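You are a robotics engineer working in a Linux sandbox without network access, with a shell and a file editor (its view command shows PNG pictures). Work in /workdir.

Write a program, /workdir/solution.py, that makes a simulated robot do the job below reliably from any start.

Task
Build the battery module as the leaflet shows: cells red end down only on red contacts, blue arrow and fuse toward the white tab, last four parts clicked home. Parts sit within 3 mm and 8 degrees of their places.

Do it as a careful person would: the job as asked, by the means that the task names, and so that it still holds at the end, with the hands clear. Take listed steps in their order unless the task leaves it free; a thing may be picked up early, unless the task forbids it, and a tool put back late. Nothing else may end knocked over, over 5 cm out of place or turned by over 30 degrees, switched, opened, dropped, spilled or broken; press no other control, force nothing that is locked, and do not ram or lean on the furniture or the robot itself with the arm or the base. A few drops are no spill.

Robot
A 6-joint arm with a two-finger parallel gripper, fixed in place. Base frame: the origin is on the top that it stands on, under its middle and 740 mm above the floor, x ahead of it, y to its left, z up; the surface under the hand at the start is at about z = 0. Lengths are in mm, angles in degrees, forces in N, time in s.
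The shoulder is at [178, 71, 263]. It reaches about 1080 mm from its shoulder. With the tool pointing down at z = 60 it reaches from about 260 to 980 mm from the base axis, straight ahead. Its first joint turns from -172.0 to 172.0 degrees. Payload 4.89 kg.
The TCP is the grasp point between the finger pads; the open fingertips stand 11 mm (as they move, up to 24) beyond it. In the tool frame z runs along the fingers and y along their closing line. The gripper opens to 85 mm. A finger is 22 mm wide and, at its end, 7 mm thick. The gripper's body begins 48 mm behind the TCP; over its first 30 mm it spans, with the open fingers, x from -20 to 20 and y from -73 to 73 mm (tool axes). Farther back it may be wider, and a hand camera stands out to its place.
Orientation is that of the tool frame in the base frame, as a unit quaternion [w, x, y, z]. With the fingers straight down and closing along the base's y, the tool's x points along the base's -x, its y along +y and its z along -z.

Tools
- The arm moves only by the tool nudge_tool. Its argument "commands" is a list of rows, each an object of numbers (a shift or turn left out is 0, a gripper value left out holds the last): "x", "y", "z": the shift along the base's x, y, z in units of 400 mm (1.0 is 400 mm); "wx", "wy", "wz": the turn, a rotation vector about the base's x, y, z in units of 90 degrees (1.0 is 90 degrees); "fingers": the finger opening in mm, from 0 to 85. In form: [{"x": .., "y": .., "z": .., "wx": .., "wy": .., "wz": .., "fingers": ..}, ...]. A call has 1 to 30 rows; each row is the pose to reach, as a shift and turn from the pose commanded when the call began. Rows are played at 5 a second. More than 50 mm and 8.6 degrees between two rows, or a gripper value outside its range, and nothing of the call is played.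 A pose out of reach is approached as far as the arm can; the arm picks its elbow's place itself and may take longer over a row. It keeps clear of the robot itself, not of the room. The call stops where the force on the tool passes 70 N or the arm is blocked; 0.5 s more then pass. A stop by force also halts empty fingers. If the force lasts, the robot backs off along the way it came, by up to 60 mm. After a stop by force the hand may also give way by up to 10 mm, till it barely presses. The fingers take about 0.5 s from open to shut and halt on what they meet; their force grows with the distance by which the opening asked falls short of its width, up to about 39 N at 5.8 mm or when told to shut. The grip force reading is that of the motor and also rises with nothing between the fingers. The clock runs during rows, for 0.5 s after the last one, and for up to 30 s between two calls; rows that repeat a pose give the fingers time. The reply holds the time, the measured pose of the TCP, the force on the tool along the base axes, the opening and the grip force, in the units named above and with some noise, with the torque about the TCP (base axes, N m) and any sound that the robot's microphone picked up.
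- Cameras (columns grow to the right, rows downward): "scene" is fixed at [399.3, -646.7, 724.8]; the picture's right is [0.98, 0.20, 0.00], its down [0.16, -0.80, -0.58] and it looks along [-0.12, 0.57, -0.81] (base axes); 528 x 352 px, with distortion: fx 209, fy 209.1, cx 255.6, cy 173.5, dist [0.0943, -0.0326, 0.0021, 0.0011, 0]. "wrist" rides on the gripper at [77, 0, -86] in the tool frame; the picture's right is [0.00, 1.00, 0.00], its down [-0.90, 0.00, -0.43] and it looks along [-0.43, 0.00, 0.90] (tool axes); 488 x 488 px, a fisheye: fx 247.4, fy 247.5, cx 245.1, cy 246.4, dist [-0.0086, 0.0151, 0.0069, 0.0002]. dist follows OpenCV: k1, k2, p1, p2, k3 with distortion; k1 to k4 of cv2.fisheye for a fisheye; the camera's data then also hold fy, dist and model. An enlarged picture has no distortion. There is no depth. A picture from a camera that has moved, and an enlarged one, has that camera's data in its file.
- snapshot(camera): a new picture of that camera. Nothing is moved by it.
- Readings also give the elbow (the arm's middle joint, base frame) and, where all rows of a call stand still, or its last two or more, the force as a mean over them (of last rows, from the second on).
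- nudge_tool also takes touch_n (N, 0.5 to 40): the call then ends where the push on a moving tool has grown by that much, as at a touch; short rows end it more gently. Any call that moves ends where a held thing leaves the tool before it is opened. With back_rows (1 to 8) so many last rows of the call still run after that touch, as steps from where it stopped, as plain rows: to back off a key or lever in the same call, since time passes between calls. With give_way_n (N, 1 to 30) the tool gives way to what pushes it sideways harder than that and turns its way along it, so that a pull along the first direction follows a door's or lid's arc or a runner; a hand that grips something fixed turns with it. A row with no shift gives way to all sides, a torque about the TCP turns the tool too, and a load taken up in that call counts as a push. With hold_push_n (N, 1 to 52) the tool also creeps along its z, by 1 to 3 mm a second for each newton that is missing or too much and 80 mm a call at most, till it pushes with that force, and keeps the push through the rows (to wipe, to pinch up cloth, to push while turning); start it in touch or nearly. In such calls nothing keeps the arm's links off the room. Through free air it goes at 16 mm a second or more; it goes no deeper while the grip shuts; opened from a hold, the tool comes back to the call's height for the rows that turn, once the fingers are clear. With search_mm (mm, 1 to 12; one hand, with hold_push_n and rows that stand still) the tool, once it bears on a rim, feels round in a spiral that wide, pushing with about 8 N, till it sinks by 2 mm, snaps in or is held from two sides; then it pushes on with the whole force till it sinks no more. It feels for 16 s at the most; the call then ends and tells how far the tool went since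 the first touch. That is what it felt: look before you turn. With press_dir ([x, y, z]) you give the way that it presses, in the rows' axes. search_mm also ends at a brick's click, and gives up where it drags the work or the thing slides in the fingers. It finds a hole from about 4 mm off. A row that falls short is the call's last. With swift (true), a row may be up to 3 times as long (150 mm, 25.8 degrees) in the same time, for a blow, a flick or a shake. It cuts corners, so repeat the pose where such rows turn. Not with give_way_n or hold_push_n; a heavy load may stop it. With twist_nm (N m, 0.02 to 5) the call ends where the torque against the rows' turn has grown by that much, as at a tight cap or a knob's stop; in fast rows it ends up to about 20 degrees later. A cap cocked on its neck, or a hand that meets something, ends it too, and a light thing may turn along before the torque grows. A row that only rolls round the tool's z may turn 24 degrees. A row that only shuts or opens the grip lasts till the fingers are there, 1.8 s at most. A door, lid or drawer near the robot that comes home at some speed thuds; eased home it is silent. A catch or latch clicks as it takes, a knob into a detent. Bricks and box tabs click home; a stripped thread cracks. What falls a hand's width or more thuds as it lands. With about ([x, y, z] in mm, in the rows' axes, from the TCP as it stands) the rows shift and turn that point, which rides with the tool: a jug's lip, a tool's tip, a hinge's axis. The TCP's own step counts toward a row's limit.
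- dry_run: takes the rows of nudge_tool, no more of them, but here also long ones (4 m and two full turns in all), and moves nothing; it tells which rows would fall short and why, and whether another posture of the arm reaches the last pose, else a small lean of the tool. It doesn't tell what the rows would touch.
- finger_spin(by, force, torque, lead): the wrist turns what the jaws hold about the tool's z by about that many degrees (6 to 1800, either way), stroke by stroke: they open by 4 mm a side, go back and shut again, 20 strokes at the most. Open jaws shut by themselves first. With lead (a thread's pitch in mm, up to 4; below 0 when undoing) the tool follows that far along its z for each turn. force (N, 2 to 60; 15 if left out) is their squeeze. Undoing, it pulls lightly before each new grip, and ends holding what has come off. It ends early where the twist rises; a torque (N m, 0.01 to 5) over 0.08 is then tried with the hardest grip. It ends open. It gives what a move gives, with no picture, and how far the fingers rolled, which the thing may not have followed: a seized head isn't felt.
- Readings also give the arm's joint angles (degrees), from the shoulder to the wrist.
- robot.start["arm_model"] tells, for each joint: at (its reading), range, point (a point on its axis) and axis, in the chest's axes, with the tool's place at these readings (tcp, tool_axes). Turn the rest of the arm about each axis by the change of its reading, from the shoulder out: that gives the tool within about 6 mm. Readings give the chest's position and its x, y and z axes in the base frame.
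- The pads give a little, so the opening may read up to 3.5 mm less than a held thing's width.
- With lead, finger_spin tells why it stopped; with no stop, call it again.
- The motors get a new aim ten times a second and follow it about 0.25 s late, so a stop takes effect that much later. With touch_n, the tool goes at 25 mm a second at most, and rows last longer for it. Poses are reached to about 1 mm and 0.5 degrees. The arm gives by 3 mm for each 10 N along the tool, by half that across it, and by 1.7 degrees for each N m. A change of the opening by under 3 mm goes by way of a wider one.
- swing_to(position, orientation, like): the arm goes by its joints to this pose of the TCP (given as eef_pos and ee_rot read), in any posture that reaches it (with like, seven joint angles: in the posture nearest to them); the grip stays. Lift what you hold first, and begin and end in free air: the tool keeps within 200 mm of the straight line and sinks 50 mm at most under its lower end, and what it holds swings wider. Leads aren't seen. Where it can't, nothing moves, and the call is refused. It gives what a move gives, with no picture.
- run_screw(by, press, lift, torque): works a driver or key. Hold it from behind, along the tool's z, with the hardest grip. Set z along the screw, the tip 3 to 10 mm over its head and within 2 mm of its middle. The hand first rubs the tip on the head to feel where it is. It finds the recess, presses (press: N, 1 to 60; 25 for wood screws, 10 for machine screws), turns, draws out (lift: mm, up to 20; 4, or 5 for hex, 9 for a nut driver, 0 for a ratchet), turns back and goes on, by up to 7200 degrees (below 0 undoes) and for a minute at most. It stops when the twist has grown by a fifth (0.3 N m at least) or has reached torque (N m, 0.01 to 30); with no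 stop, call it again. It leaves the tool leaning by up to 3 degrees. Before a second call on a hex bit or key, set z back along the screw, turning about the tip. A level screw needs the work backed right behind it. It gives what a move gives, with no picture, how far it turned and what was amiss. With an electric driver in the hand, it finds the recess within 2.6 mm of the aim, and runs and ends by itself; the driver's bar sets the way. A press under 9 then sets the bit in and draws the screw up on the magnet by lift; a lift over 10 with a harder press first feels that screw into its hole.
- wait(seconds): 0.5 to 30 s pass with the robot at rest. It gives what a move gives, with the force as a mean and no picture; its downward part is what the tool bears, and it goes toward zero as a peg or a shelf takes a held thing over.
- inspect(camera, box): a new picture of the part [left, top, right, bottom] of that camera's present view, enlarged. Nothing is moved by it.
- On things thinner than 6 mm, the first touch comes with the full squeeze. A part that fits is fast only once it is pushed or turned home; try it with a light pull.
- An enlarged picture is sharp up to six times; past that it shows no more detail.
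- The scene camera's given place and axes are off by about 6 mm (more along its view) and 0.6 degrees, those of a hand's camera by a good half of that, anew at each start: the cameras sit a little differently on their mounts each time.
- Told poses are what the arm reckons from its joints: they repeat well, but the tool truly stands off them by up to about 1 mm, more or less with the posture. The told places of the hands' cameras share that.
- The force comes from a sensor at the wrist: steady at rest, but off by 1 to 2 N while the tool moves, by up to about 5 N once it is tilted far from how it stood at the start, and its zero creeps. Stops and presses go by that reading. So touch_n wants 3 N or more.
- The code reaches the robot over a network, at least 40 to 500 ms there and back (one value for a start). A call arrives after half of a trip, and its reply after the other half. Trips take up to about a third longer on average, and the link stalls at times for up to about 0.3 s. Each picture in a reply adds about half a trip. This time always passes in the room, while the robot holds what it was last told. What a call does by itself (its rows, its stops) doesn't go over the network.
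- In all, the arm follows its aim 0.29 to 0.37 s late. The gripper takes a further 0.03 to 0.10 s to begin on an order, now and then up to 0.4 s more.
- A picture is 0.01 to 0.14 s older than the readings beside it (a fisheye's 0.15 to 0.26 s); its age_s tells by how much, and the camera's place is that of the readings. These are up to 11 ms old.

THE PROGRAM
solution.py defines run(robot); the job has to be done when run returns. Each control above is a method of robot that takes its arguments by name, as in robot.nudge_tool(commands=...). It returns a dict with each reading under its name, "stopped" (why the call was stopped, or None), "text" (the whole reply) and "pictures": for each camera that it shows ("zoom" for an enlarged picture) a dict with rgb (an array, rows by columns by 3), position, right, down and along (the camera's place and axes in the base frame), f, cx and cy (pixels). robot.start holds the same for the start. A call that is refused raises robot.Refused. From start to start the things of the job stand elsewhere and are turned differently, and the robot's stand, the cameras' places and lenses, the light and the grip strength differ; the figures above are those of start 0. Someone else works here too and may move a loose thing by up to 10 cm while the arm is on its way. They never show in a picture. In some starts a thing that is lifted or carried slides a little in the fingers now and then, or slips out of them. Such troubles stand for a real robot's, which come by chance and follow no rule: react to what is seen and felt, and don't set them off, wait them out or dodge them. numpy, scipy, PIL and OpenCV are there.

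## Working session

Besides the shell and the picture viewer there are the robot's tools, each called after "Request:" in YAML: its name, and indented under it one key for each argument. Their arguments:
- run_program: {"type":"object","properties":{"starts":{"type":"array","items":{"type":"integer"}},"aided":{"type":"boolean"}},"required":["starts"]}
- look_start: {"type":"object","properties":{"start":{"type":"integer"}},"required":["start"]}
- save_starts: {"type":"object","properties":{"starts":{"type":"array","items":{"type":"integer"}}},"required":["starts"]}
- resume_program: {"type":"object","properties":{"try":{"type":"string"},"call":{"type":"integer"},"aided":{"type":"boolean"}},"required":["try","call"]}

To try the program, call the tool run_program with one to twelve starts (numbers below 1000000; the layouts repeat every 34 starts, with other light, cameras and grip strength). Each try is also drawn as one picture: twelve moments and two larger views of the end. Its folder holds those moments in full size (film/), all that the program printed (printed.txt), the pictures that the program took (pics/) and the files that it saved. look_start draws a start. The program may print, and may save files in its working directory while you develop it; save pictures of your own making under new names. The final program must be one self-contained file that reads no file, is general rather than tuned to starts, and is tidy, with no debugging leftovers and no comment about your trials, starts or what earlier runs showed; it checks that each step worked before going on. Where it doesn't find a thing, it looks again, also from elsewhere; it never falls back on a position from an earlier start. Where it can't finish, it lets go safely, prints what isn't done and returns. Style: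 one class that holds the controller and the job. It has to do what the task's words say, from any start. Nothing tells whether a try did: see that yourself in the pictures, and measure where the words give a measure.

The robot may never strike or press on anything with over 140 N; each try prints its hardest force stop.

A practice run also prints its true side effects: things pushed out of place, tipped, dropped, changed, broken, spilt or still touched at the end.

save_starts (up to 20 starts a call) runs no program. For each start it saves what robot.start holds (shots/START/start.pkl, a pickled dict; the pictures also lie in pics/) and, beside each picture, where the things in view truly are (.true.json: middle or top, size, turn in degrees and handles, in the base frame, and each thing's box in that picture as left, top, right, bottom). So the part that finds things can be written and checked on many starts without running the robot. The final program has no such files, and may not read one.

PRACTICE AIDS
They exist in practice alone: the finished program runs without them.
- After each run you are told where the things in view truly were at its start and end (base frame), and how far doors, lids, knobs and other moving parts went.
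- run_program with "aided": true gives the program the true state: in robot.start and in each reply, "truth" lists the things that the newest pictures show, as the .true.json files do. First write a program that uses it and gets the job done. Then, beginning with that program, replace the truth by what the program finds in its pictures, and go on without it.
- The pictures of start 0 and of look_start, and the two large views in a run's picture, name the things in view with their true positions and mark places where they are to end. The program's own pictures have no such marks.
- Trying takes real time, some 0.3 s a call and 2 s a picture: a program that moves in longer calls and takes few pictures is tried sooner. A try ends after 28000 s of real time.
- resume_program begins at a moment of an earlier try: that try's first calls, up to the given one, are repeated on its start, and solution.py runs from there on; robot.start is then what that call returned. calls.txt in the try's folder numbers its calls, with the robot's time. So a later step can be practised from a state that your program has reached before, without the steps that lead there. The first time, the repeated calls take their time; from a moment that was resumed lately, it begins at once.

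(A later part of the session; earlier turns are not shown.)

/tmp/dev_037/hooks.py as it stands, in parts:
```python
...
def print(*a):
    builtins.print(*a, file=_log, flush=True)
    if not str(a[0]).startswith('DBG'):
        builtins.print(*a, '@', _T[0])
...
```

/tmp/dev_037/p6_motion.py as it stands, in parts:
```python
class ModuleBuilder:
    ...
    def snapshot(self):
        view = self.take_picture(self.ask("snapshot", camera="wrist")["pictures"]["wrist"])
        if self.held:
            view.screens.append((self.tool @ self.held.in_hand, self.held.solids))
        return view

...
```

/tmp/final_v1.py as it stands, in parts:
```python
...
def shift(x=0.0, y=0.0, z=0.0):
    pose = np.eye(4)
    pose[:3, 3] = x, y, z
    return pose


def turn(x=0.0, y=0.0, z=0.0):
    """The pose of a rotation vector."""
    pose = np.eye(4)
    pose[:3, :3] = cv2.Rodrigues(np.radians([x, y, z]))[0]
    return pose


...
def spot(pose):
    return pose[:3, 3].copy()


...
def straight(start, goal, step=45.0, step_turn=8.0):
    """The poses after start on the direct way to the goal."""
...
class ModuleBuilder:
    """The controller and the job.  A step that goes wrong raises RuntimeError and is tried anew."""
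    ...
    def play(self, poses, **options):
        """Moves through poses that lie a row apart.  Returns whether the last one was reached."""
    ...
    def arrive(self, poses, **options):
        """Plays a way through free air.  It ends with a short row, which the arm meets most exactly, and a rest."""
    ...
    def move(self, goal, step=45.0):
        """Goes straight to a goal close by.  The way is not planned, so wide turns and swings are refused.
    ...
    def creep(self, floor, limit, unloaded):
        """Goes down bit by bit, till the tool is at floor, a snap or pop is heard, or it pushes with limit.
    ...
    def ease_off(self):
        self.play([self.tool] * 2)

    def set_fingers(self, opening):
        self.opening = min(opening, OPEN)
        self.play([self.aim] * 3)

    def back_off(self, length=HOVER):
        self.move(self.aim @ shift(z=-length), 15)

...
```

```bash
cd /workdir && cat dev/hooks.py; cat dev/ed.py; grep -n "DBG" dev/p*.py | cut -c1-200; grep -n "PRESS_POINTS\|^STEPS\|^GIVE\|SIDE_STEPS" solution.py; sed -n 935,971p solution.py; sed -n 560,900p runs/040_start425/calls.txt | awk '{print $4}' | uniq -c | head -80 | tr '\n' ';'
```

```text
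# ---- development hooks (not part of the final program)
import pickle, time
np.set_printoptions(precision=1, suppress=True, linewidth=200)
_N = [0]; _T = [0]
_TR = [[]]
_ask = ModuleBuilder.ask
def _as(self, control, **arguments):
    r = _ask(self, control, **arguments)
    if control in ('inspect', 'snapshot'):
        _TR[0] = r.get('truth') or []
    return r
ModuleBuilder.ask = _as
def _true(kind, c, tight):
    ts = [t for t in _TR[0] if kind.split()[-1] == t['name'].split()[-1]]
    if not ts:
        return ''
    t = min(ts, key=lambda t: np.linalg.norm(np.array(t['centre']) - c))
    return f"| true-est {np.array(t['centre']) - c} tilt {t['tilt']} yaw {t['yaw']}"
def _debug(self, what, kind, views, pose, support, screens, *more):
    _N[0] += 1
    shape = SHAPES[kind]
    v = views[-1]
    a = v.rgb.copy()
    for u in outline(v, shape, pose, [*screens, *v.screens])[1]:
        cv2.circle(a, (int(round(u[0] * 16)), int(round(u[1] * 16))), 14, (255, 255, 0), -1, cv2.LINE_AA, 4)
    cv2.putText(a, f'{_N[0]} {what} {kind} {support:.2f}', (4, 18), 0, 0.6, (255, 0, 255), 2)
    cv2.imwrite(f'd{_N[0]:03d}.jpg', a[:, :, ::-1])
    if what != 'locate' or len(views) > 1 or support < 0.6: pickle.dump(dict(what=what, kind=kind, views=[{k: x for k, x in vars(w).items() if k not in ('slopes', 'classes')} for w in views], pose=pose, screens=screens, tool=self.tool,
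                     held=self.held), open(f'd{_N[0]:03d}.pkl', 'wb'))
    c = carry(pose, [0, 0, shape.height / 2])
    print(f'DBG {_N[0]} t{self.reading["time"]:.0f} {what} {kind} {support:.2f}', c, 'tilt', round(tilt(pose), 1), *more, _true(kind, c, 0))
ModuleBuilder.debug = _debug
_squeeze = ModuleBuilder.squeeze
def _sq(self, thing, grip):
    _squeeze(self, thing, grip)
    print('DBG squeeze gap', self.gap, 'F', self.force, 'off', spot(inverse(self.tool) @ grip.pose))
ModuleBuilder.squeeze = _sq
_play = ModuleBuilder.play
def _pl(self, poses, **options):
    try:
        return _play(self, poses, **options)
    finally:
        t = self.reading['text']; _T[0] = self.reading['time']
        if (self.reading['stopped'] and 'touch_n' not in options) or 'out of reach' in t:
            print('DBG reply', self.reading['time'], spot(self.tool), self.force, self.gap, extra(self.reading))
ModuleBuilder.play = _pl
import builtins
_log = open('log.txt', 'w')
def print(*a):
    builtins.print(*a, file=_log, flush=True)
    if not str(a[0]).startswith('DBG'):
        builtins.print(*a, '@', _T[0])
_build = ModuleBuilder.build
def _bd(self):
    state = {k: v for k, v in vars(self).items() if k not in ('robot', 'reading', 'chart', 'lens', 'set_up')}
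    if not self.failures:
        pickle.dump(state, open(f'state{len(self.built):02d}.pkl', 'wb'))
    print('DBG STEP', len(self.built), self.steps[0].kind, 't', self.reading['time'])
    return _build(self)
ModuleBuilder.build = _bd
KNOWN = ('time', 'eef_pos', 'ee_rot', 'wrist_', 'finger_gap', 'gripper_force', 'joint angles', 'elbow', 'chest', 'joints allow', 'mean force')
def extra(reading):
    return [l[:110] for l in reading['text'].split('\n') if not l.startswith(KNOWN)]
def truth(self, *names):
    r = self.robot.snapshot(camera='scene')
    print('DBG truth', [(t['name'].split()[-1], *map(int, t['centre']), int(t['yaw']), t['tilt']) for t in r.get('truth', []) if any(n in t['name'] for n in names)])
_ib = ModuleBuilder.inspect_built
def _ibt(self, step, goal):
    _ib(self, step, goal)
    if len(self.built) in (7, 12, 13, 14):
        seen = list(_TR[0])
        if len(self.built) == 13:
            seen += self.robot.snapshot(camera='wrist').get('truth') or []
        print('DBG TRUTH', len(self.built), [(t['name'], t['centre'], t['yaw'], t['tilt']) for t in seen if np.linalg.norm(np.array(t['centre'][:2]) - self.base[:2, 3]) < 50])
ModuleBuilder.inspect_built = _ibt
def sub(f,a,b):
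    f='/workdir/dev/'+f
    s=open(f).read(); assert s.count(a)==1,(f,a,s.count(a)); open(f,'w').write(s.replace(a,b))
def cut(f,a,b,new):
    f='/workdir/dev/'+f
    s=open(f).read(); i=s.index(a); j=s.index(b,i) if b else len(s); open(f,'w').write(s[:i]+new+s[j:])
P1,P2,P3,P4,P5,P6,P7,H='p1_geo.py p2_shapes.py p3_fit.py p4_survey.py p5_arm.py p6_motion.py p7_job.py hooks.py'.split()
dev/p4_survey.py:207:            things[-1].score = _  #DBG
dev/p4_survey.py:225:            print('DBG stray', kind, point, best)  #DBG
dev/p6_motion.py:52:                print('DBG', line, self.snaps, control)  #DBG
dev/p6_motion.py:108:            print('DBG creep', round(self.tool[2, 3] - floor, 1), self.force - unloaded)  #DBG
dev/p6_motion.py:191:                print('DBG dry run falls short', rise, bulge, spot(goal))  #DBG
dev/p6_motion.py:201:                if number or not wary: print('DBG travel option', number, wary)  #DBG
dev/p6_motion.py:204:        print('DBG no way', spot(self.aim), [spot(g) for g in goals[:3]], self.free_room([self.aim, *goals[:6]]))  #DBG
dev/p6_motion.py:307:        print('DBG cal', round(support, 2), spot(self.base), bearing(self.base[:3, 0]), spot(self.mount_error), rotation_vector(self.mount_error))  #DBG
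dev/p6_motion.py:330:        print('DBG stock', [(t.kind, *carry(t.pose, [0, 0, SHAPES[t.kind].height / 2])[:2].round().astype(int).tolist(), round(t.score, 2)) for t in found if t.score < 0.85 or len
dev/p6_motion.py:396:        self.debug('locate', thing.kind, views, pose, support, screens, [round(f[1], 2) for f in fits])  #DBG
dev/p6_motion.py:415:            self.debug('free', thing.kind, views, free, merit, self.screens_near(thing))  #DBG
dev/p6_motion.py:436:                self.debug('label', 'case', [view], case.pose, 0, (), prints)  #DBG
dev/p6_motion.py:455:        self.debug('in hand', held.kind, [view], pose, support, (), spot(inverse(self.tool) @ pose) - spot(held.in_hand), rotation_vector(inverse(self.tool) @ pose @ inverse(held.
dev/p7_job.py:18:                grip.room = room  #DBG
dev/p7_job.py:46:            print('DBG missed gap', self.gap, self.force)  #DBG
dev/p7_job.py:59:        print('DBG grip', thing.kind, 'lean', grip.lean, 'room', round(grip.room, 2), 'suits', grip.suits, 'open', grip.opening)  #DBG
dev/p7_job.py:232:        print('DBG felt', spot(self.tool) - spot(tool), self.force, bool(self.reading["stopped"]))  #DBG
dev/p7_job.py:274:        print('DBG centre', astray, self.force)  #DBG
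dev/p7_job.py:277:            print('DBG centred', spot(self.tool @ self.held.in_hand)[:2] - carry(self.base, step.at)[:2], self.force, self.reading["stopped"])  #DBG
dev/p7_job.py:299:                self.debug('built', step.kind, views, pose, support, screens, off, rotation_vector(pose @ inverse(goal)))  #DBG
dev/p7_job.py:327:            print('DBG under', under.kind, round(support, 2), spot(pose) - spot(under.pose), spot(pose) - spot(self.base), round(bearing(pose[:3, 0]) - bearing(self.base[:3, 0]), 1))
789:GIVE = 0.2  # mm for each N across the tool
955:STEPS = [step_of("cell", "base", (*POCKETS[k], CONTACT_Z), 24, 2.5) for k in (1, 3, 5)] \
965:PRESS_POINTS = {"cap": (0, 0, 18), "fuse": (0, 0, 33), "case": (0, 42, 136), "lid": (0, 0, 14)}
966:SIDE_STEPS = [polar(1.2, way) for way in (0, 180, 90, 270)] \
1681:                lowest, asides = caught, [None] + SIDE_STEPS
1750:                point, self.opening = spot(thing.pose) + self.base[:3, :3] @ PRESS_POINTS[thing.kind], 0.0
    rows, before = [], np.zeros(3)
    for pose in poses:
        twist = rotation_vector(pose @ inverse(start))
        before = min(twist, twist - 360.0 * unit(twist), key=lambda option: np.linalg.norm(option - before))
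        values = np.append((spot(pose) - spot(start)) / 400.0, before / 90.0)
        rows.append(dict(zip(("x", "y", "z", "wx", "wy", "wz"), map(float, values))))
    return rows


# ---------------------------------------------------------------- the job

def step_of(kind, on, at, entry, slack, rest=UP, clear=0.0, click=0.0):
    """The part goes to at in the frame of the part named on.

    It is felt in from entry above that, and is past all that it can catch on at slack.  The hand lets go
    at clear above it at the latest.  click is the hardest push for a part that snaps in.
    """
    return Record(kind=kind, on=on, at=at, entry=entry, slack=slack, rest=rest, clear=clear, click=click)


STEPS = [step_of("cell", "base", (*POCKETS[k], CONTACT_Z), 24, 2.5) for k in (1, 3, 5)] \
    + [step_of("cell", "base", (*POCKETS[k], CONTACT_Z), 70, 2.5, DOWN, clear=18) for k in (0, 2, 4)] \
    + [step_of("cell", "base", (*POCKETS[6], CONTACT_Z), 70, 2.5, clear=18),
       step_of("bus plate", "base", (0, 0, CONTACT_Z + 56.5), 13, 2.8),
       step_of("sleeve", "bus plate", (0, 0, 12), 47, 4),
       step_of("board", "bus plate", (0, 0, 38), 21, 4),
       step_of("cap", "board", (0, 0, 2.5), 18, 5, click=26),
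       step_of("fuse", "board", (25, 0, 4.3), 16, 8, clear=5, click=14),
       step_of("case", "base", (0, 0, RIM_Z), 133, 4, click=26),
       step_of("lid", "case", (0, 0, 129.5), 14, 4, clear=14, click=26)]
PRESS_POINTS = {"cap": (0, 0, 18), "fuse": (0, 0, 33), "case": (0, 42, 136), "lid": (0, 0, 14)}
SIDE_STEPS = [polar(1.2, way) for way in (0, 180, 90, 270)] \
    + [polar(2.3, way) for way in (0, 180, 90, 270, 45, 225, 135, 315)]
FURNITURE = ("leaflet", "rack", "rest", "fuse block")
LOOKOUTS = [(50, 240), (50, 0), (50, -240), (190, 130), (190, -130), (-70, 130), (-70, -130), (50, 430), (50, -430)]
CHART_SIZE = (420, 630)
HOVER, LIFT, LID_REST, TRIES = 45.0, 18.0, 3.5, 12
     20 nudge_tool;      1 dry_run;     28 nudge_tool;      1 dry_run;     29 nudge_tool;      1 dry_run;     30 nudge_tool;      1 dry_run;     30 nudge_tool;      1 dry_run;     31 nudge_tool;      1 dry_run;     31 nudge_tool;      1 dry_run;     31 nudge_tool;      1 dry_run;     32 nudge_tool;      1 dry_run;     32 nudge_tool;      1 dry_run;     35 nudge_tool;
```

```bash
cd /workdir && ls runs | tail -50 | tr '\n' ' '; echo; ls runs/037_start* -d | head -3; d=$(ls -d runs/037_start* | head -1); ls $d | head -40; tail -60 $d/log.txt 2>/dev/null | cut -c1-220
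```

```text
034_start261 034_start267 035_start242 036_start242 037_start246 037_start247 037_start248 037_start249 037_start250 037_start251 037_start252 037_start253 037_start254 037_start255 037_start256 037_start276 038_start400 038_start401 038_start402 038_start403 038_start404 038_start405 038_start406 038_start407 038_start408 038_start409 038_start410 038_start411 039_start412 039_start413 039_start414 039_start415 039_start416 039_start417 039_start418 039_start419 039_start420 039_start421 039_start422 039_start423 040_start424 040_start425 040_start426 040_start427 040_start428 040_start429 040_start430 040_start431 040_start432 040_start433 
runs/037_start246
runs/037_start247
runs/037_start248
calls.txt
d001.jpg
d002.jpg
d002.pkl
d003.jpg
d003.pkl
d004.jpg
d004.pkl
d005.jpg
d006.jpg
d006.pkl
d007.jpg
d007.pkl
d008.jpg
d008.pkl
d009.jpg
d010.jpg
d010.pkl
d011.jpg
d011.pkl
d012.jpg
d012.pkl
d013.jpg
d014.jpg
d014.pkl
d015.jpg
d015.pkl
d016.jpg
d016.pkl
d017.jpg
d017.pkl
d018.jpg
d019.jpg
d019.pkl
d020.jpg
d020.pkl
d021.jpg
d021.pkl
d022.jpg
d023.jpg
DBG creep 6.1 [0.4 0.9 2.1]
DBG creep 6.0 [0.2 0.6 3.2]
DBG creep 5.8 [0.3 0.6 3.7]
DBG heard: snap 3 nudge_tool
DBG creep 5.1 [-0.3  2.4  4.5]
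DBG 77 t1001 built case 0.74 [ 311.5 -602.    92.5] tilt 0.1 [ 1.  -0.5  0.5] [-0.  -0.1 -0.6] | true-est [-1.5  1.  -0.5] tilt 0 yaw -19.0
DBG TRUTH 13 [('green battery cell', [310.0, -601.0, 48.0], -13.0, 0), ('green battery cell', [324.0, -624.0, 48.0], -70.0, 180), ('green battery cell', [297.0, -578.0, 48.0], -101.0, 0), ('green battery cell', [297.0, -
DBG STEP 13 lid t 1001.1
DBG 78 t1006 locate lid 0.85 [ 435.4 -851.5    7. ] tilt 0.0 [0.85] | true-est [-0.4  1.5  0. ] tilt 0 yaw -112.0
DBG grip lid lean 15 room 3.0 suits False open 19.6
DBG 79 t1012 locate lid 0.81 [ 435.4 -851.5    7. ] tilt 0.0 [0.81] | true-est [-0.4  1.5  0. ] tilt 0 yaw -112.0
DBG squeeze gap 6.1 F [0.7 1.2 0.1] off [0.1 0.2 1. ]
DBG 80 t1027 in hand lid 0.71 [ 161.1 -721.9   52.2] tilt 0.3 [-0.3  0.6 -0.4] [-0.  -0.2 -0.3] | true-est [-0.1  1.9 -0.2] tilt 0 yaw -90.0
DBG 81 t1042 locate lid 0.77 [ 161.2 -721.4    7. ] tilt 0.0 [0.77] | true-est [-0.2  1.4  0. ] tilt 0 yaw -90.0
DBG grip lid lean 0 room 3.0 suits True open 19.6
DBG 82 t1046 locate lid 0.77 [ 161.1 -721.6    7. ] tilt 0.0 [0.77] | true-est [-0.1  1.6  0. ] tilt 0 yaw -90.0
DBG squeeze gap 6.1 F [1.2 0.8 0.4] off [ 0.4  0.3 -0.5]
DBG reply 1059.3 [ 205.1 -693.4  201.7] [0.2 0.4 0.1] 0.0 ['stopped in row 8: the held thing left the tool; the commanded pose is now the measured one']
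Trouble: the lid has left the fingers.
DBG stock [] missing {}
DBG STEP 13 lid t 1080.7
DBG 83 t1088 locate lid 0.63 [ 162.  -722.3    7. ] tilt 0.0 [0.63] | true-est [-0.   1.3  0. ] tilt 0 yaw -88.0
DBG grip lid lean 0 room 3.0 suits True open 19.6
DBG 84 t1093 locate lid 0.64 [ 162.  -722.2    7. ] tilt 0.0 [0.64] | true-est [-0.   1.2  0. ] tilt 0 yaw -88.0
DBG squeeze gap 6.1 F [0.7 0.6 0. ] off [-0.2  0.5 -0.6]
DBG reply 1105.8 [ 185.8 -708.4  198. ] [ 0.2  0.5 -0.6] 0.0 ['stopped in row 7: the held thing left the tool; the commanded pose is now the measured one']
Trouble: the lid has left the fingers.
DBG stock [] missing {}
DBG STEP 13 lid t 1124.1
DBG 85 t1132 locate lid 0.78 [ 159.9 -726.9    7. ] tilt 0.0 [0.78] | true-est [-0.9  0.9  0. ] tilt 0 yaw -81.0
DBG grip lid lean 0 room 3.0 suits True open 12.6
DBG 86 t1136 locate lid 0.80 [ 159.9 -726.9    7. ] tilt 0.0 [0.8] | true-est [-0.9  0.9  0. ] tilt 0 yaw -81.0
DBG squeeze gap 6.1 F [ 0.2  0.7 -0.8] off [-0.2  0.5 -0.1]
DBG 87 t1150 in hand lid 0.86 [ 312.5 -601.1  186.1] tilt 0.2 [-0.   0.6  0.5] [-0.2  0.1 -0.1] | true-est [-0.5  1.1  0.9] tilt 0 yaw -90.0
DBG felt [-0.6 -0.7  3.7] [ 0.4  0.4 -1.1] False
DBG creep 8.6 [-0.4 -0.2  0.1]
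DBG creep 8.5 [-0.1 -0.3 -0.1]
DBG creep 7.5 [-0.1  0.1  0.2]
DBG creep 6.8 [-0.2  0.   1.3]
DBG creep 6.7 [-0.5  0.5  2.6]
DBG creep 6.6 [-0.2 -1.   5. ]
DBG 88 t1171 built lid 0.81 [ 311.2 -601.9  162.1] tilt 0.1 [-0.3  0.1  1.1] [-0.1 -0.   0.2] | true-est [-0.2  1.9 -0.1] tilt 0 yaw -90.0
DBG TRUTH 14 [('green battery cell', [310.0, -601.0, 48.0], -13.0, 0), ('green battery cell', [324.0, -624.0, 48.0], -70.0, 180), ('green battery cell', [297.0, -578.0, 48.0], -101.0, 0), ('green battery cell', [297.0, -
DBG creep 12.1 [ 0.  -0.3  0.1]
DBG creep 11.1 [ 0.4 -0.2 -0.1]
DBG creep 9.9 [ 0.1 -0.2 -0.1]
DBG creep 8.7 [ 0.2 -0.1  0.5]
DBG creep 8.7 [ 0.2 -0.1  0. ]
DBG creep 8.1 [0.1 0.2 0.3]
DBG creep 8.0 [0.3 0.4 2.6]
DBG creep 7.9 [-0.4  0.5  4.6]
DBG creep 7.8 [-0.3  0.3  7. ]
DBG creep 7.8 [ 0.5 -0.9  6.5]
DBG creep 7.8 [0.3 0.1 8.4]
DBG creep 7.7 [ 0.5 -0.4 10.2]
DBG creep 7.6 [ 0.2  1.1 12.7]
DBG creep 7.6 [ 0.4  0.7 12.4]
DBG heard: snap 4 nudge_tool
DBG creep 6.6 [-0.3  1.  12.7]
The module is built.
```

```bash
cd /workdir && cat > solution.py <<'EOF'
import numpy as np
def run(robot):
    print(robot.start["text"])
    for t in robot.snapshot(camera="wrist").get("truth") or []:
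        print(t["name"], t["centre"], t["yaw"], t["tilt"])
    print(robot.wait(seconds=1.0)["text"])
EOF
grep -h "heard" runs/03[0-7]_start*/log.txt | sed 's/ [0-9-]* nudge_tool//; s/ [0-9-]* \(inspect\|snapshot\|dry_run\)/ \1/' | sort | uniq -c | sort -rn | head -30
```

```text
    243 DBG heard: snap
      7 DBG heard: thud
      2 DBG heard: pop
      1 DBG reply 764.9 [ 188.3 -340.8  170.5] [-0.7  0.   0.8] 0.0 ['heard: thud', 'stopped in row 10: the held thing left the tool; the commanded pose is now the measured one']
      1 DBG reply 701.7 [ 453.6 -172.4  154. ] [ 0.4 -0.2  0.7] 0.0 ['heard: thud', 'stopped in row 11: the held thing left the tool; the commanded pose is now the measured one']
      1 DBG reply 557.3 [ 439.3 -254.6  172. ] [-2.2  1.6  1. ] 0.0 ['heard: thud', 'stopped in row 19: the held thing left the tool; the commanded pose is now the measured one']
      1 DBG reply 434.0 [ 484.3 -258.6  175.2] [-0.3  0.1  0.3] 0.0 ['heard: thud', 'stopped in row 11: the held thing left the tool; the commanded pose is now the measured one']
      1 DBG reply 393.9 [ 577.6 -276.9  175. ] [1.3 0.2 0. ] 0.0 ['heard: thud', 'stopped in row 9: the held thing left the tool; the commanded pose is now the measured one']
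      1 DBG reply 392.4 [ 523.2 -322.4  175.2] [-0.2  1.3 -0.5] 0.0 ['heard: thud', 'stopped in row 10: the held thing left the tool; the commanded pose is now the measured one']
      1 DBG reply 378.8 [ 629.3 -237.3  174.1] [-0.3 -0.5  0.5] 0.0 ['heard: thud', 'stopped in row 10: the held thing left the tool; the commanded pose is now the measured one']
```

Request:
resume_program:
  try: "040_start425"
  call: 546
  aided: true

```text
start 425: the program ran to its end; ended at 798 s after 2 calls; force stops 0; side effects: module lid is still touched; picture: runs/041_start425/film.png
truly, at the start (base frame, mm): green battery cell middle [969.0, -346.0, 33.0], turned 103.0 degrees; green battery cell middle [843.0, -228.0, 39.0], turned 147.0 degrees; green battery cell middle [791.0, -232.0, 39.0], turned 170.0 degrees; green battery cell middle [555.0, -394.0, 33.0], turned -143.0 degrees; green battery cell middle [866.0, -171.0, 39.0], turned -144.0 degrees; green battery cell middle [814.0, -174.0, 39.0], turned -121.0 degrees; green battery cell middle [740.0, -75.0, 33.0], turned 82.0 degrees; bus plate middle [578.0, -92.0, 27.0], turned -29.0 degrees; spacer sleeve middle [589.0, -457.0, 13.0], turned -90.0 degrees; guard board middle [354.0, -55.0, 10.0], turned 110.0 degrees; retainer cap middle [479.0, -125.0, 9.0], turned 165.0 degrees; orange fuse middle [368.0, -145.0, 5.0], turned -123.0 degrees; module case middle [757.0, -382.0, 68.0], turned 155.0 degrees; module lid middle [182.0, -315.0, 7.0], turned 129.0 degrees
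truly, at the end (base frame, mm): module case middle [550.0, -261.0, 92.0], turned 157.0 degrees; module lid middle [550.0, -261.0, 161.0], turned -180.0 degrees; contact base middle [550.0, -257.0, 22.0], turned 180.0 degrees; board rest middle [400.0, -310.0, 5.0], turned 180.0 degrees; fuse block middle [295.0, -245.0, 9.0], turned 180.0 degrees; cell rack middle [816.0, -202.0, 9.0], turned -176.0 degrees; module leaflet middle [559.0, -614.0, 133.0], turned 176.0 degrees
time: 795.8
eef_pos: [551.0, -260.6, 192.1]
ee_rot: [0.001, 0.706, 0.708, 0.001]
wrist_force: [0.4, 2.0, 13.8]
wrist_torque: [0.09, -0.21, 0.03]
finger_gap: 0.0
gripper_force: 15.8
joint angles: [-41.9, 17.2, 0.0, 109.7, 126.9, 89.9, 47.9]
elbow: [157.9, -78.7, 669.0]
joints allow a turn about the tool's z of: [120.0, -220.0]
chest position: [-0.1, 0.1, 263.0]
chest axes: [[1.0, 0.0, 0.0002], [0.0, 1.0, -0.0001], [-0.0002, 0.0001, 1.0]]
heard: snap
green battery cell [550.0, -260.0, 48.0] 77.0 0
green battery cell [527.0, -274.0, 48.0] 52.0 180
green battery cell [551.0, -288.0, 48.0] 155.0 0
green battery cell [527.0, -247.0, 48.0] -143.0 0
green battery cell [574.0, -275.0, 48.0] -49.0 180
green battery cell [551.0, -233.0, 48.0] 28.0 180
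green battery cell [574.0, -247.0, 48.0] 11.0 0
bus plate [551.0, -261.0, 100.0] 180.0 0
spacer sleeve [551.0, -261.0, 98.0] -74.0 0
guard board [550.0, -262.0, 121.0] 180.0 0
retainer cap [551.0, -261.0, 123.0] 75.0 0
orange fuse [551.0, -237.0, 133.0] -179.0 0
module case [550.0, -261.0, 92.0] 157.0 0
module lid [550.0, -261.0, 161.0] -180.0 0
contact base [550.0, -257.0, 22.0] 180.0 0
board rest [400.0, -310.0, 5.0] 180.0 0
time: 797.6
eef_pos: [550.9, -260.6, 192.1]
ee_rot: [0.001, 0.706, 0.708, 0.001]
wrist_force: [0.3, 1.5, 13.7]
mean force: [0.46, 1.71, 13.73]
wrist_torque: [0.16, -0.19, 0.04]
finger_gap: 0.0
gripper_force: 15.8
joint angles: [-41.9, 17.2, 0.0, 109.7, 126.9, 89.9, 47.9]
elbow: [157.9, -78.7, 669.0]
chest position: [-0.1, 0.1, 263.0]
chest axes: [[1.0, 0.0, 0.0002], [0.0, 1.0, -0.0001], [-0.0002, 0.0001, 1.0]]
```

```bash
cd /workdir && cat > solution.py <<'EOF'
def run(robot):
    print([line for line in robot.start["text"].splitlines() if not line.startswith(("joint", "elbow", "chest"))])
    for t in robot.snapshot(camera="wrist").get("truth") or []:
        if "cell" not in t["name"]:
            print(t["name"], t["centre"], t["yaw"], t["tilt"], end="; ")
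EOF
```

```text
(no output)
```

Request:
resume_program:
  try: "040_start425"
  call: 523
  aided: true

```text
start 425: the program ran to its end; ended at 771 s after 1 calls; force stops 0; side effects: module lid is still touched; picture: runs/042_start425/film.png
truly, at the start (base frame, mm): green battery cell middle [969.0, -346.0, 33.0], turned 103.0 degrees; green battery cell middle [843.0, -228.0, 39.0], turned 147.0 degrees; green battery cell middle [791.0, -232.0, 39.0], turned 170.0 degrees; green battery cell middle [555.0, -394.0, 33.0], turned -143.0 degrees; green battery cell middle [866.0, -171.0, 39.0], turned -144.0 degrees; green battery cell middle [814.0, -174.0, 39.0], turned -121.0 degrees; green battery cell middle [740.0, -75.0, 33.0], turned 82.0 degrees; bus plate middle [578.0, -92.0, 27.0], turned -29.0 degrees; spacer sleeve middle [589.0, -457.0, 13.0], turned -90.0 degrees; guard board middle [354.0, -55.0, 10.0], turned 110.0 degrees; retainer cap middle [479.0, -125.0, 9.0], turned 165.0 degrees; orange fuse middle [368.0, -145.0, 5.0], turned -123.0 degrees; module case middle [757.0, -382.0, 68.0], turned 155.0 degrees; module lid middle [182.0, -315.0, 7.0], turned 129.0 degrees
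truly, at the end (base frame, mm): module case middle [551.0, -260.0, 92.0], turned 157.0 degrees; module lid middle [550.0, -260.0, 162.0], turned -180.0 degrees; contact base middle [550.0, -257.0, 22.0], turned 180.0 degrees; board rest middle [400.0, -310.0, 5.0], turned 180.0 degrees; fuse block middle [295.0, -245.0, 9.0], turned 180.0 degrees; cell rack middle [816.0, -202.0, 9.0], turned -176.0 degrees; module leaflet middle [559.0, -614.0, 133.0], turned 176.0 degrees
['time: 770.8', 'eef_pos: [550.5, -260.0, 185.3]', 'ee_rot: [0.001, 1.0, 0.003, 0.001]', 'wrist_force: [-1.4, -0.5, 4.5]', 'wrist_torque: [0.15, -0.2, 0.04]', 'finger_gap: 6.0', 'gripper_force: 24.4']
bus plate [551.0, -261.0, 100.0] 180.0 0; spacer sleeve [551.0, -261.0, 98.0] -74.0 0; guard board [551.0, -261.0, 121.0] 180.0 0; retainer cap [551.0, -261.0, 123.0] 75.0 0; orange fuse [551.0, -236.0, 133.0] -179.0 0; module case [551.0, -260.0, 92.0] 157.0 0; module lid [550.0, -260.0, 162.0] -180.0 0; contact base [550.0, -257.0, 22.0] 180.0 0; board rest [400.0, -310.0, 5.0] 180.0 0;
```

```bash
cd /workdir && grep -n "def let_go" -A7 /tmp/final_v1.py && grep -n "self.robot\." /tmp/final_v1.py && cp /tmp/final_v1.py solution.py && cat >> solution.py <<'EOF'


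def run(robot):
    robot.start = {**robot.start, 'pictures': robot.snapshot(camera='wrist')['pictures']}
    self = ModuleBuilder(robot)
    ask = self.ask
    def told(control, **arguments):
        r = ask(control, **arguments)
        if control == 'nudge_tool':
            print(r['time'], r['eef_pos'], r['wrist_force'], r['wrist_torque'], r['finger_gap'], [l for l in r['text'].splitlines() if l.startswith(('heard', 'stopped'))])
        return r
    self.ask = told
    self.opening = 0.0
    self.aim = shift(*(-self.force * [0.15, 0.15, 0.3])) @ self.tool
    self.ease_off()
    if self.gap > 3:
        self.set_fingers(self.gap + 8)
        self.back_off(30)
        self.set_fingers(0)
        self.move(shift(551.0, -260.6, 197.5) @ turn(z=90) @ (shift(*-spot(self.tool)) @ self.tool) if False else shift(*(np.array([551.0, -260.6, 197.5]) - spot(self.tool))) @ self.tool, 8)
        self.creep(185, 26, self.force)
        self.ease_off()
    self.back_off(30)
    print(self.snaps)
EOF
```

```text
1489:    def let_go(self, spare=8.0):
1490-        """Opens the fingers a little.  Returns the part, at the pose where it was left."""
1491-        held, self.held = self.held, None
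1492-        thing = thing_at(held.kind, self.tool @ held.in_hand)
1493-        self.set_fingers(max(self.gap, held.grip.at.width) + spare)
1494-        return thing
1495-
1496-    def set_down(self, pose):
1018:        except self.robot.Refused as refusal:
```

Request:
resume_program:
  try: "040_start425"
  call: 523
  aided: true

```text
start 425: the program ran to its end; ended at 801 s after 28 calls; force stops 0; side effects: none; picture: runs/043_start425/film.png
truly, at the start (base frame, mm): green battery cell middle [969.0, -346.0, 33.0], turned 103.0 degrees; green battery cell middle [843.0, -228.0, 39.0], turned 147.0 degrees; green battery cell middle [791.0, -232.0, 39.0], turned 170.0 degrees; green battery cell middle [555.0, -394.0, 33.0], turned -143.0 degrees; green battery cell middle [866.0, -171.0, 39.0], turned -144.0 degrees; green battery cell middle [814.0, -174.0, 39.0], turned -121.0 degrees; green battery cell middle [740.0, -75.0, 33.0], turned 82.0 degrees; bus plate middle [578.0, -92.0, 27.0], turned -29.0 degrees; spacer sleeve middle [589.0, -457.0, 13.0], turned -90.0 degrees; guard board middle [354.0, -55.0, 10.0], turned 110.0 degrees; retainer cap middle [479.0, -125.0, 9.0], turned 165.0 degrees; orange fuse middle [368.0, -145.0, 5.0], turned -123.0 degrees; module case middle [757.0, -382.0, 68.0], turned 155.0 degrees; module lid middle [182.0, -315.0, 7.0], turned 129.0 degrees
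truly, at the end (base frame, mm): module case middle [551.0, -260.0, 92.0], turned 157.0 degrees; module lid middle [550.0, -260.0, 162.0], turned -180.0 degrees; contact base middle [551.0, -257.0, 22.0], turned 180.0 degrees; board rest middle [400.0, -310.0, 5.0], turned 180.0 degrees; fuse block middle [295.0, -245.0, 9.0], turned 180.0 degrees; cell rack middle [816.0, -202.0, 9.0], turned -176.0 degrees; module leaflet middle [559.0, -614.0, 133.0], turned 176.0 degrees
772.1 [550.7, -259.5, 185.7] [-1.7, -2.1, 2.3] [0.18, -0.31, 0.03] 6.0 []
773.7 [550.5, -259.4, 184.5] [-1.2, -0.6, -0.9] [0.1, -0.18, 0.02] 14.0 ['heard: snap']
775.5 [550.1, -259.4, 214.8] [0.1, -0.4, -0.5] [0.06, 0.0, 0.01] 14.0 []
777.0 [550.1, -259.4, 214.8] [0.3, -0.2, -0.5] [0.04, 0.04, 0.01] 0.0 []
778.8 [550.3, -260.4, 197.2] [-0.1, 0.1, 0.1] [-0.01, -0.02, 0.03] 0.0 []
779.8 [551.4, -260.2, 196.4] [-0.9, -0.3, 0.1] [0.04, -0.13, 0.02] 0.0 []
780.7 [551.0, -260.3, 195.5] [-0.4, -0.3, -0.3] [0.05, -0.07, 0.03] 0.0 []
781.7 [551.0, -260.3, 195.4] [-0.8, -0.2, -0.1] [0.04, -0.12, 0.02] 0.0 []
782.6 [551.0, -260.4, 194.3] [-0.2, -1.0, -0.3] [0.15, -0.04, 0.02] 0.0 []
783.6 [551.0, -260.4, 193.5] [-0.2, -1.0, 1.1] [0.17, -0.03, 0.02] 0.0 []
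784.6 [551.0, -260.4, 193.5] [-0.8, -0.8, 3.2] [0.15, -0.09, 0.03] 0.0 []
785.5 [551.1, -260.5, 193.4] [-0.8, -0.2, 5.6] [0.12, -0.05, 0.03] 0.0 []
786.5 [551.1, -260.5, 193.4] [-0.5, -0.2, 6.1] [0.12, 0.06, 0.03] 0.0 []
787.5 [550.9, -260.8, 193.4] [-0.9, 1.0, 7.9] [0.08, -0.05, 0.03] 0.0 []
788.4 [551.1, -260.7, 193.5] [-0.5, 1.9, 9.8] [0.01, -0.08, 0.03] 0.0 []
789.4 [551.4, -260.8, 193.5] [-2.0, 1.4, 11.5] [0.07, -0.27, 0.03] 0.0 []
790.3 [551.1, -260.5, 193.5] [-0.4, 0.1, 10.9] [0.11, -0.02, 0.02] 0.0 []
791.3 [550.9, -260.4, 193.4] [-0.3, 0.0, 13.2] [0.14, 0.02, 0.02] 0.0 []
792.3 [550.9, -260.4, 193.4] [0.0, -0.5, 15.0] [0.2, -0.15, 0.0] 0.0 []
793.2 [551.2, -260.5, 193.4] [-1.3, 0.2, 17.6] [0.19, -0.12, 0.0] 0.0 []
794.2 [551.3, -260.6, 193.4] [-1.8, 0.6, 19.3] [0.21, -0.08, 0.01] 0.0 []
795.2 [550.9, -260.7, 193.4] [-0.2, 1.4, 19.6] [0.15, -0.11, 0.0] 0.0 []
796.1 [551.3, -260.7, 193.4] [-1.5, 1.0, 22.7] [0.24, -0.05, 0.01] 0.0 []
797.1 [551.0, -260.8, 193.3] [-0.2, 1.5, 23.9] [0.27, 0.0, 0.01] 0.0 []
798.1 [550.8, -260.5, 193.3] [0.2, 0.7, 26.4] [0.18, -0.02, 0.02] 0.0 []
799.2 [551.4, -260.6, 193.8] [-0.7, -0.5, 0.6] [0.11, -0.03, 0.02] 0.0 []
801.0 [551.2, -260.7, 222.9] [-1.1, -0.7, -0.4] [0.12, -0.17, 0.0] 0.0 []
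1
```

```bash
cd /workdir && cp solution.py /tmp/probe2.py && cat > solution.py <<'EOF'
def run(robot):
    print([line for line in robot.start["text"].splitlines() if not line.startswith(("joint", "elbow", "chest"))])
    for t in robot.snapshot(camera="wrist").get("truth") or []:
        if "cell" not in t["name"]:
            print(t["name"], t["centre"], t["yaw"], t["tilt"], end="; ")
EOF
grep -n -B12 -A25 "heard: pop" runs/03[0-7]_start*/log.txt | cut -c1-190 | sed 's/^runs\///; s/\/log.txt//' | head -100
```

```text
033_start227-190-DBG creep 8.3 [0.6 0.1 0.4]
033_start227-191-DBG creep 7.3 [ 0.3 -0.3  0.7]
033_start227-192-DBG creep 7.3 [0.1 0.1 0.5]
033_start227-193-DBG creep 6.2 [0.1 0.3 0.5]
033_start227-194-DBG creep 5.1 [-0.2  0.3  0.3]
033_start227-195-DBG creep 4.5 [0.2 0.  0.7]
033_start227-196-DBG creep 4.2 [0.2 0.1 2.6]
033_start227-197-DBG creep 4.0 [0.1 0.5 3.5]
033_start227-198-DBG creep 3.6 [0.3 0.9 6. ]
033_start227-199-DBG creep 3.4 [-0.8  0.9  7.2]
033_start227-200-DBG creep 3.3 [1.  1.3 9. ]
033_start227-201-DBG creep 3.2 [0.4 0.3 9.4]
033_start227:202:DBG heard: pop 0 nudge_tool
033_start227-203-DBG creep 1.2 [-0.6 -0.5  8.2]
033_start227-204-Trouble: a part has popped out.
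033_start227-205-DBG stock [] missing {}
033_start227-206-DBG stock [('rack', 738, -146, 0.84)] missing {}
033_start227-207-DBG stock [('rack', 738, -146, 0.84)] missing {}
033_start227-208-DBG STEP 11 fuse t 786.7
033_start227-209-DBG creep 10.9 [-0.2 -0.4  0.3]
033_start227-210-DBG creep 9.9 [-0.1  0.   0.6]
033_start227-211-DBG creep 9.9 [-0.4 -0.2  0.3]
033_start227-212-DBG creep 8.6 [-0.6  0.1  0.3]
033_start227-213-DBG creep 7.8 [-0.1  0.3  0.4]
033_start227-214-DBG creep 7.0 [-0.2  0.1  1.8]
033_start227-215-DBG creep 6.9 [-0.3  0.1  3.2]
033_start227-216-DBG creep 6.8 [-0.5  0.3  5. ]
033_start227-217-DBG creep 6.8 [-0.8  0.3  4.6]
033_start227-218-DBG creep 6.7 [0.3 0.6 6.7]
033_start227-219-DBG creep 6.5 [-1.3  0.1  8.7]
033_start227-220-DBG heard: snap 1 nudge_tool
033_start227-221-DBG creep 5.8 [-0.4  0.4  7.7]
033_start227-222-DBG 72 t809 locate fuse 0.96 [553.1 -55.7   4.5] tilt 90.0 [0.96] | true-est [0.9 0.7 0.5] tilt 90 yaw -135.0
033_start227-223-DBG grip fuse lean 30 room 3.0 suits True open 43
033_start227-224-DBG 73 t812 locate fuse 0.96 [553.  -55.7   4.5] tilt 90.0 [0.96] | true-est [1.  0.7 0.5] tilt 90 yaw -135.0
033_start227-225-DBG squeeze gap 28.8 F [-0.5  0.7  1.6] off [-0.1  0.8  0.8]
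033_start227-226-DBG 74 t824 in hand fuse 0.87 [ 547.3 -238.4  159. ] tilt 0.6 [-1.  -0.3 -0.1] [ 0.3 -0.3 -0.1] | true-est [0.7 0.4 1. ] tilt 0 yaw -180.0
033_start227-227-DBG creep 6.7 [ 0.3  0.5 -0.6]
--
034_start242-155-DBG felt [-0.3  0.   7.9] [0.3 2.2 6. ] False
034_start242-156-DBG creep 13.5 [0.6 1.9 4.1]
034_start242-157-DBG creep 11.6 [0.9 0.5 3. ]
034_start242-158-DBG creep 11.6 [-0.3  0.9  3.9]
034_start242-159-DBG creep 11.4 [-0.1  1.1  4.5]
034_start242-160-DBG creep 10.3 [0.3 0.5 5.4]
034_start242-161-DBG creep 9.8 [0.2 1.2 6.6]
034_start242-162-DBG creep 9.3 [ 0.4 -0.1  7.1]
034_start242-163-DBG creep 9.1 [0.3 0.8 7.9]
034_start242-164-DBG creep 7.7 [ 0.6 -0.3  6.9]
034_start242-165-DBG creep 7.4 [-0.9  0.2  7.7]
034_start242-166-DBG creep 7.0 [-0.6  0.7 10.8]
034_start242:167:DBG heard: pop 0 nudge_tool
034_start242-168-DBG creep 6.4 [0.5 1.  7.8]
034_start242-169-Trouble: a part has popped out.
034_start242-170-DBG 63 t719 in hand fuse 0.68 [ 683.5 -104.4   46.6] tilt 87.1 [ 1.1 -0.3  0.9] [-0.2  3.3 -0.1] | true-est [-0.5  0.4  0.4] tilt 90 yaw -135.0
034_start242-171-Trouble: the fuse did not come down on the table.
034_start242-172-DBG stock [] missing {}
034_start242-173-DBG 64 t745 in hand fuse 0.74 [ 503.5 -133.7   49.1] tilt 89.5 [ 0.3 -0.3 -0.3] [-0.1  0.2 -0. ] | true-est [ 0.5  0.7 -0.1] tilt 92 yaw -135.0
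034_start242-174-Trouble: the fuse did not come down on the table.
034_start242-175-DBG 65 t754 in hand fuse 0.82 [ 472.1 -133.6   50.6] tilt 89.9 [ 0.8 -0.4 -1.7] [0.1 0.2 0.2] | true-est [ 1.9 -0.4 -0.6] tilt 93 yaw -135.0
034_start242-176-Trouble: the fuse did not come down on the table.
034_start242-177-DBG stock [] missing {}
034_start242-178-DBG 66 t780 in hand fuse 0.82 [ 528.6 -135.4   49.2] tilt 89.8 [ 0.2 -1.1 -0.3] [-0.3  0.1  0.2] | true-est [ 0.4 -2.6 -1.2] tilt 93 yaw -180.0
034_start242-179-Trouble: the fuse did not come down on the table.
034_start242-180-DBG 67 t790 in hand fuse 0.79 [ 498.4 -106.3   49.1] tilt 89.8 [ 0.2 -1.4 -0.3] [-0.2  0.   0.1] | true-est [ 0.6 -2.7 -1.1] tilt 93 yaw -180.0
034_start242-181-Trouble: the fuse did not come down on the table.
034_start242-182-DBG stock [] missing {}
034_start242-183-DBG stock [] missing {}
034_start242-184-DBG 68 t824 in hand fuse 0.85 [ 558.3 -137.2   49. ] tilt 89.9 [-0.7 -1.1  1.3] [-0.  -0.1  0.3] | true-est [ 0.7 -1.8 -1. ] tilt 93 yaw 180.0
034_start242-185-Trouble: the fuse did not come down on the table.
034_start242-186-DBG 69 t834 in hand fuse 0.83 [ 528.8 -137.6   48.7] tilt 90.2 [-0.5 -1.1  1.1] [-0.3 -0.4  0.2] | true-est [ 0.2 -0.4 -0.7] tilt 93 yaw 180.0
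034_start242-187-Trouble: the fuse did not come down on the table.
034_start242-188-DBG stock [] missing {}
034_start242-189-DBG stock [] missing {}
034_start242-190-DBG 70 t868 in hand fuse 0.83 [ 528.9 -136.3   49.3] tilt 89.7 [ 0.2 -1.  -0.1] [-0.   0.1  0.2] | true-est [ 1.1 -0.7 -0.3] tilt 92 yaw 180.0
034_start242-191-Trouble: the fuse did not come down on the table.
034_start242-192-DBG 71 t878 in hand fuse 0.84 [ 528.3 -135.9   49.5] tilt 89.9 [ 0.1 -0.9 -0.2] [-0.2  0.1  0.3] | true-est [ 0.7 -1.1 -0.5] tilt 93 yaw -180.0
```

Request:
resume_program:
  try: "040_start425"
  call: 525
  aided: true

```text
start 425: the program ran to its end; ended at 774 s after 1 calls; force stops 0; side effects: none; picture: runs/044_start425/film.png
truly, at the start (base frame, mm): green battery cell middle [969.0, -346.0, 33.0], turned 103.0 degrees; green battery cell middle [843.0, -228.0, 39.0], turned 147.0 degrees; green battery cell middle [791.0, -232.0, 39.0], turned 170.0 degrees; green battery cell middle [555.0, -394.0, 33.0], turned -143.0 degrees; green battery cell middle [866.0, -171.0, 39.0], turned -144.0 degrees; green battery cell middle [814.0, -174.0, 39.0], turned -121.0 degrees; green battery cell middle [740.0, -75.0, 33.0], turned 82.0 degrees; bus plate middle [578.0, -92.0, 27.0], turned -29.0 degrees; spacer sleeve middle [589.0, -457.0, 13.0], turned -90.0 degrees; guard board middle [354.0, -55.0, 10.0], turned 110.0 degrees; retainer cap middle [479.0, -125.0, 9.0], turned 165.0 degrees; orange fuse middle [368.0, -145.0, 5.0], turned -123.0 degrees; module case middle [757.0, -382.0, 68.0], turned 155.0 degrees; module lid middle [182.0, -315.0, 7.0], turned 129.0 degrees
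truly, at the end (base frame, mm): module case middle [550.0, -260.0, 92.0], turned 157.0 degrees; module lid middle [550.0, -260.0, 162.0], turned -180.0 degrees; contact base middle [550.0, -257.0, 22.0], turned 180.0 degrees; board rest middle [400.0, -310.0, 5.0], turned 180.0 degrees; fuse block middle [295.0, -245.0, 9.0], turned 180.0 degrees; cell rack middle [816.0, -202.0, 9.0], turned -176.0 degrees; module leaflet middle [559.0, -614.0, 133.0], turned 176.0 degrees
['time: 773.5', 'eef_pos: [550.5, -260.0, 185.5]', 'ee_rot: [0.001, 1.0, 0.003, 0.0]', 'wrist_force: [-0.9, -0.5, -1.0]', 'mean force: [-0.89, -0.61, -0.67]', 'wrist_torque: [0.08, -0.15, 0.04]', 'finger_gap: 12.0', 'gripper_force: 0.0']
module case [550.0, -260.0, 92.0] 157.0 0; module lid [550.0, -260.0, 162.0] -180.0 0; contact base [550.0, -257.0, 22.0] 180.0 0; board rest [400.0, -310.0, 5.0] 180.0 0; fuse block [295.0, -245.0, 9.0] 180.0 0; module leaflet [559.0, -614.0, 133.0] 176.0 0;
```

```bash
cd /workdir && cp /tmp/final_v1.py solution.py
```

```text
(no output)
```

```bash
cd /workdir && cat > solution.py <<'EOF'
def run(robot):
    print([line for line in robot.start["text"].splitlines() if not line.startswith(("joint", "elbow", "chest"))])
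EOF
```

```text
(no output)
```

Request:
resume_program:
  try: "040_start425"
  call: 524

```text
start 425: the program ran to its end; ended at 772 s after 0 calls; force stops 0; side effects: module lid is still touched; picture: runs/045_start425/film.png
truly, at the start (base frame, mm): green battery cell middle [969.0, -346.0, 33.0], turned 103.0 degrees; green battery cell middle [843.0, -228.0, 39.0], turned 147.0 degrees; green battery cell middle [791.0, -232.0, 39.0], turned 170.0 degrees; green battery cell middle [555.0, -394.0, 33.0], turned -143.0 degrees; green battery cell middle [866.0, -171.0, 39.0], turned -144.0 degrees; green battery cell middle [814.0, -174.0, 39.0], turned -121.0 degrees; green battery cell middle [740.0, -75.0, 33.0], turned 82.0 degrees; bus plate middle [578.0, -92.0, 27.0], turned -29.0 degrees; spacer sleeve middle [589.0, -457.0, 13.0], turned -90.0 degrees; guard board middle [354.0, -55.0, 10.0], turned 110.0 degrees; retainer cap middle [479.0, -125.0, 9.0], turned 165.0 degrees; orange fuse middle [368.0, -145.0, 5.0], turned -123.0 degrees; module case middle [757.0, -382.0, 68.0], turned 155.0 degrees; module lid middle [182.0, -315.0, 7.0], turned 129.0 degrees
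truly, at the end (base frame, mm): module case middle [551.0, -260.0, 92.0], turned 157.0 degrees; module lid middle [550.0, -260.0, 162.0], turned -180.0 degrees; contact base middle [550.0, -257.0, 22.0], turned 180.0 degrees; board rest middle [400.0, -310.0, 5.0], turned 180.0 degrees; fuse block middle [295.0, -245.0, 9.0], turned 180.0 degrees; cell rack middle [816.0, -202.0, 9.0], turned -176.0 degrees; module leaflet middle [559.0, -614.0, 133.0], turned 176.0 degrees
['time: 771.9', 'eef_pos: [550.5, -260.0, 185.5]', 'ee_rot: [0.001, 1.0, 0.003, 0.0]', 'wrist_force: [-0.9, -0.9, 0.4]', 'wrist_torque: [0.14, -0.17, 0.04]', 'finger_gap: 6.0', 'gripper_force: 24.4']
```

Request:
resume_program:
  try: "040_start425"
  call: 547

```text
start 425: the program ran to its end; ended at 797 s after 0 calls; force stops 0; side effects: module lid is still touched; picture: runs/046_start425/film.png
truly, at the start (base frame, mm): green battery cell middle [969.0, -346.0, 33.0], turned 103.0 degrees; green battery cell middle [843.0, -228.0, 39.0], turned 147.0 degrees; green battery cell middle [791.0, -232.0, 39.0], turned 170.0 degrees; green battery cell middle [555.0, -394.0, 33.0], turned -143.0 degrees; green battery cell middle [866.0, -171.0, 39.0], turned -144.0 degrees; green battery cell middle [814.0, -174.0, 39.0], turned -121.0 degrees; green battery cell middle [740.0, -75.0, 33.0], turned 82.0 degrees; bus plate middle [578.0, -92.0, 27.0], turned -29.0 degrees; spacer sleeve middle [589.0, -457.0, 13.0], turned -90.0 degrees; guard board middle [354.0, -55.0, 10.0], turned 110.0 degrees; retainer cap middle [479.0, -125.0, 9.0], turned 165.0 degrees; orange fuse middle [368.0, -145.0, 5.0], turned -123.0 degrees; module case middle [757.0, -382.0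, 68.0], turned 155.0 degrees; module lid middle [182.0, -315.0, 7.0], turned 129.0 degrees
truly, at the end (base frame, mm): module case middle [550.0, -261.0, 92.0], turned 157.0 degrees; module lid middle [550.0, -261.0, 161.0], turned -180.0 degrees; contact base middle [550.0, -257.0, 22.0], turned 180.0 degrees; board rest middle [400.0, -310.0, 5.0], turned 180.0 degrees; fuse block middle [295.0, -245.0, 9.0], turned 180.0 degrees; cell rack middle [816.0, -202.0, 9.0], turned -176.0 degrees; module leaflet middle [559.0, -614.0, 133.0], turned 176.0 degrees
['time: 796.9', 'eef_pos: [551.2, -260.6, 192.2]', 'ee_rot: [0.0, 0.706, 0.708, 0.001]', 'wrist_force: [-0.6, 0.0, 0.7]', 'wrist_torque: [0.11, -0.1, 0.01]', 'finger_gap: 0.0', 'gripper_force: 15.8', 'heard: pop']
```

```bash
cd /workdir && cat > /tmp/probe_head.py <<'EOF'


def probe(robot):
    robot.start = {**robot.start, 'pictures': robot.snapshot(camera='wrist')['pictures']}
    self = ModuleBuilder(robot)
    ask = self.ask
    def told(control, **arguments):
        r = ask(control, **arguments)
        if control == 'nudge_tool' and self.loud:
            print(r['eef_pos'], r['wrist_force'], r['finger_gap'], *[l for l in r['text'].splitlines() if l.startswith(('heard', 'stopped'))])
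        return r
    self.ask, self.loud = told, True
    self.opening = 0.0
    return self
def tell(robot):
    print([(t['name'].split()[-1], t['centre']) for t in robot.snapshot(camera='wrist').get('truth') or [] if t['name'].split()[-1] in ('lid', 'case', 'cap', 'fuse', 'base', 'board')])
EOF
cp /tmp/final_v1.py solution.py && cat /tmp/probe_head.py >> solution.py && cat >> solution.py <<'EOF'
def run(robot):
    self = probe(robot)
    self.back_off(30)
    goal = shift(550.5, -260.3, 215) @ turn(x=180)
    self.opening = 18
    self.arrive(straight(self.aim, goal, 20))
    self.move(shift(z=-29.5) @ goal, 8)
    self.set_fingers(0)
    for k in range(7):
        self.play([shift(z=0.8) @ self.aim] * 2)
    tell(robot)
EOF
grep -n "^def straight" -A12 /tmp/final_v1.py
```

```text
886:def straight(start, goal, step=45.0, step_turn=8.0):
887-    """The poses after start on the direct way to the goal."""
888-    move, twist = spot(goal) - spot(start), rotation_vector(goal @ inverse(start))
889-    count = max(1, int(np.ceil(max(np.linalg.norm(move) / step, np.linalg.norm(twist) / step_turn))))
890-    poses = []
891-    for share in np.arange(1, count + 1) / count:
892-        poses.append(turn(*(twist * share)) @ start)
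893-        poses[-1][:3, 3] = spot(start) + move * share
894-    return poses
895-
896-
897-def joined(corners, step=45.0):
898-    """The poses after the first corner on the direct ways from each to the next."""
```

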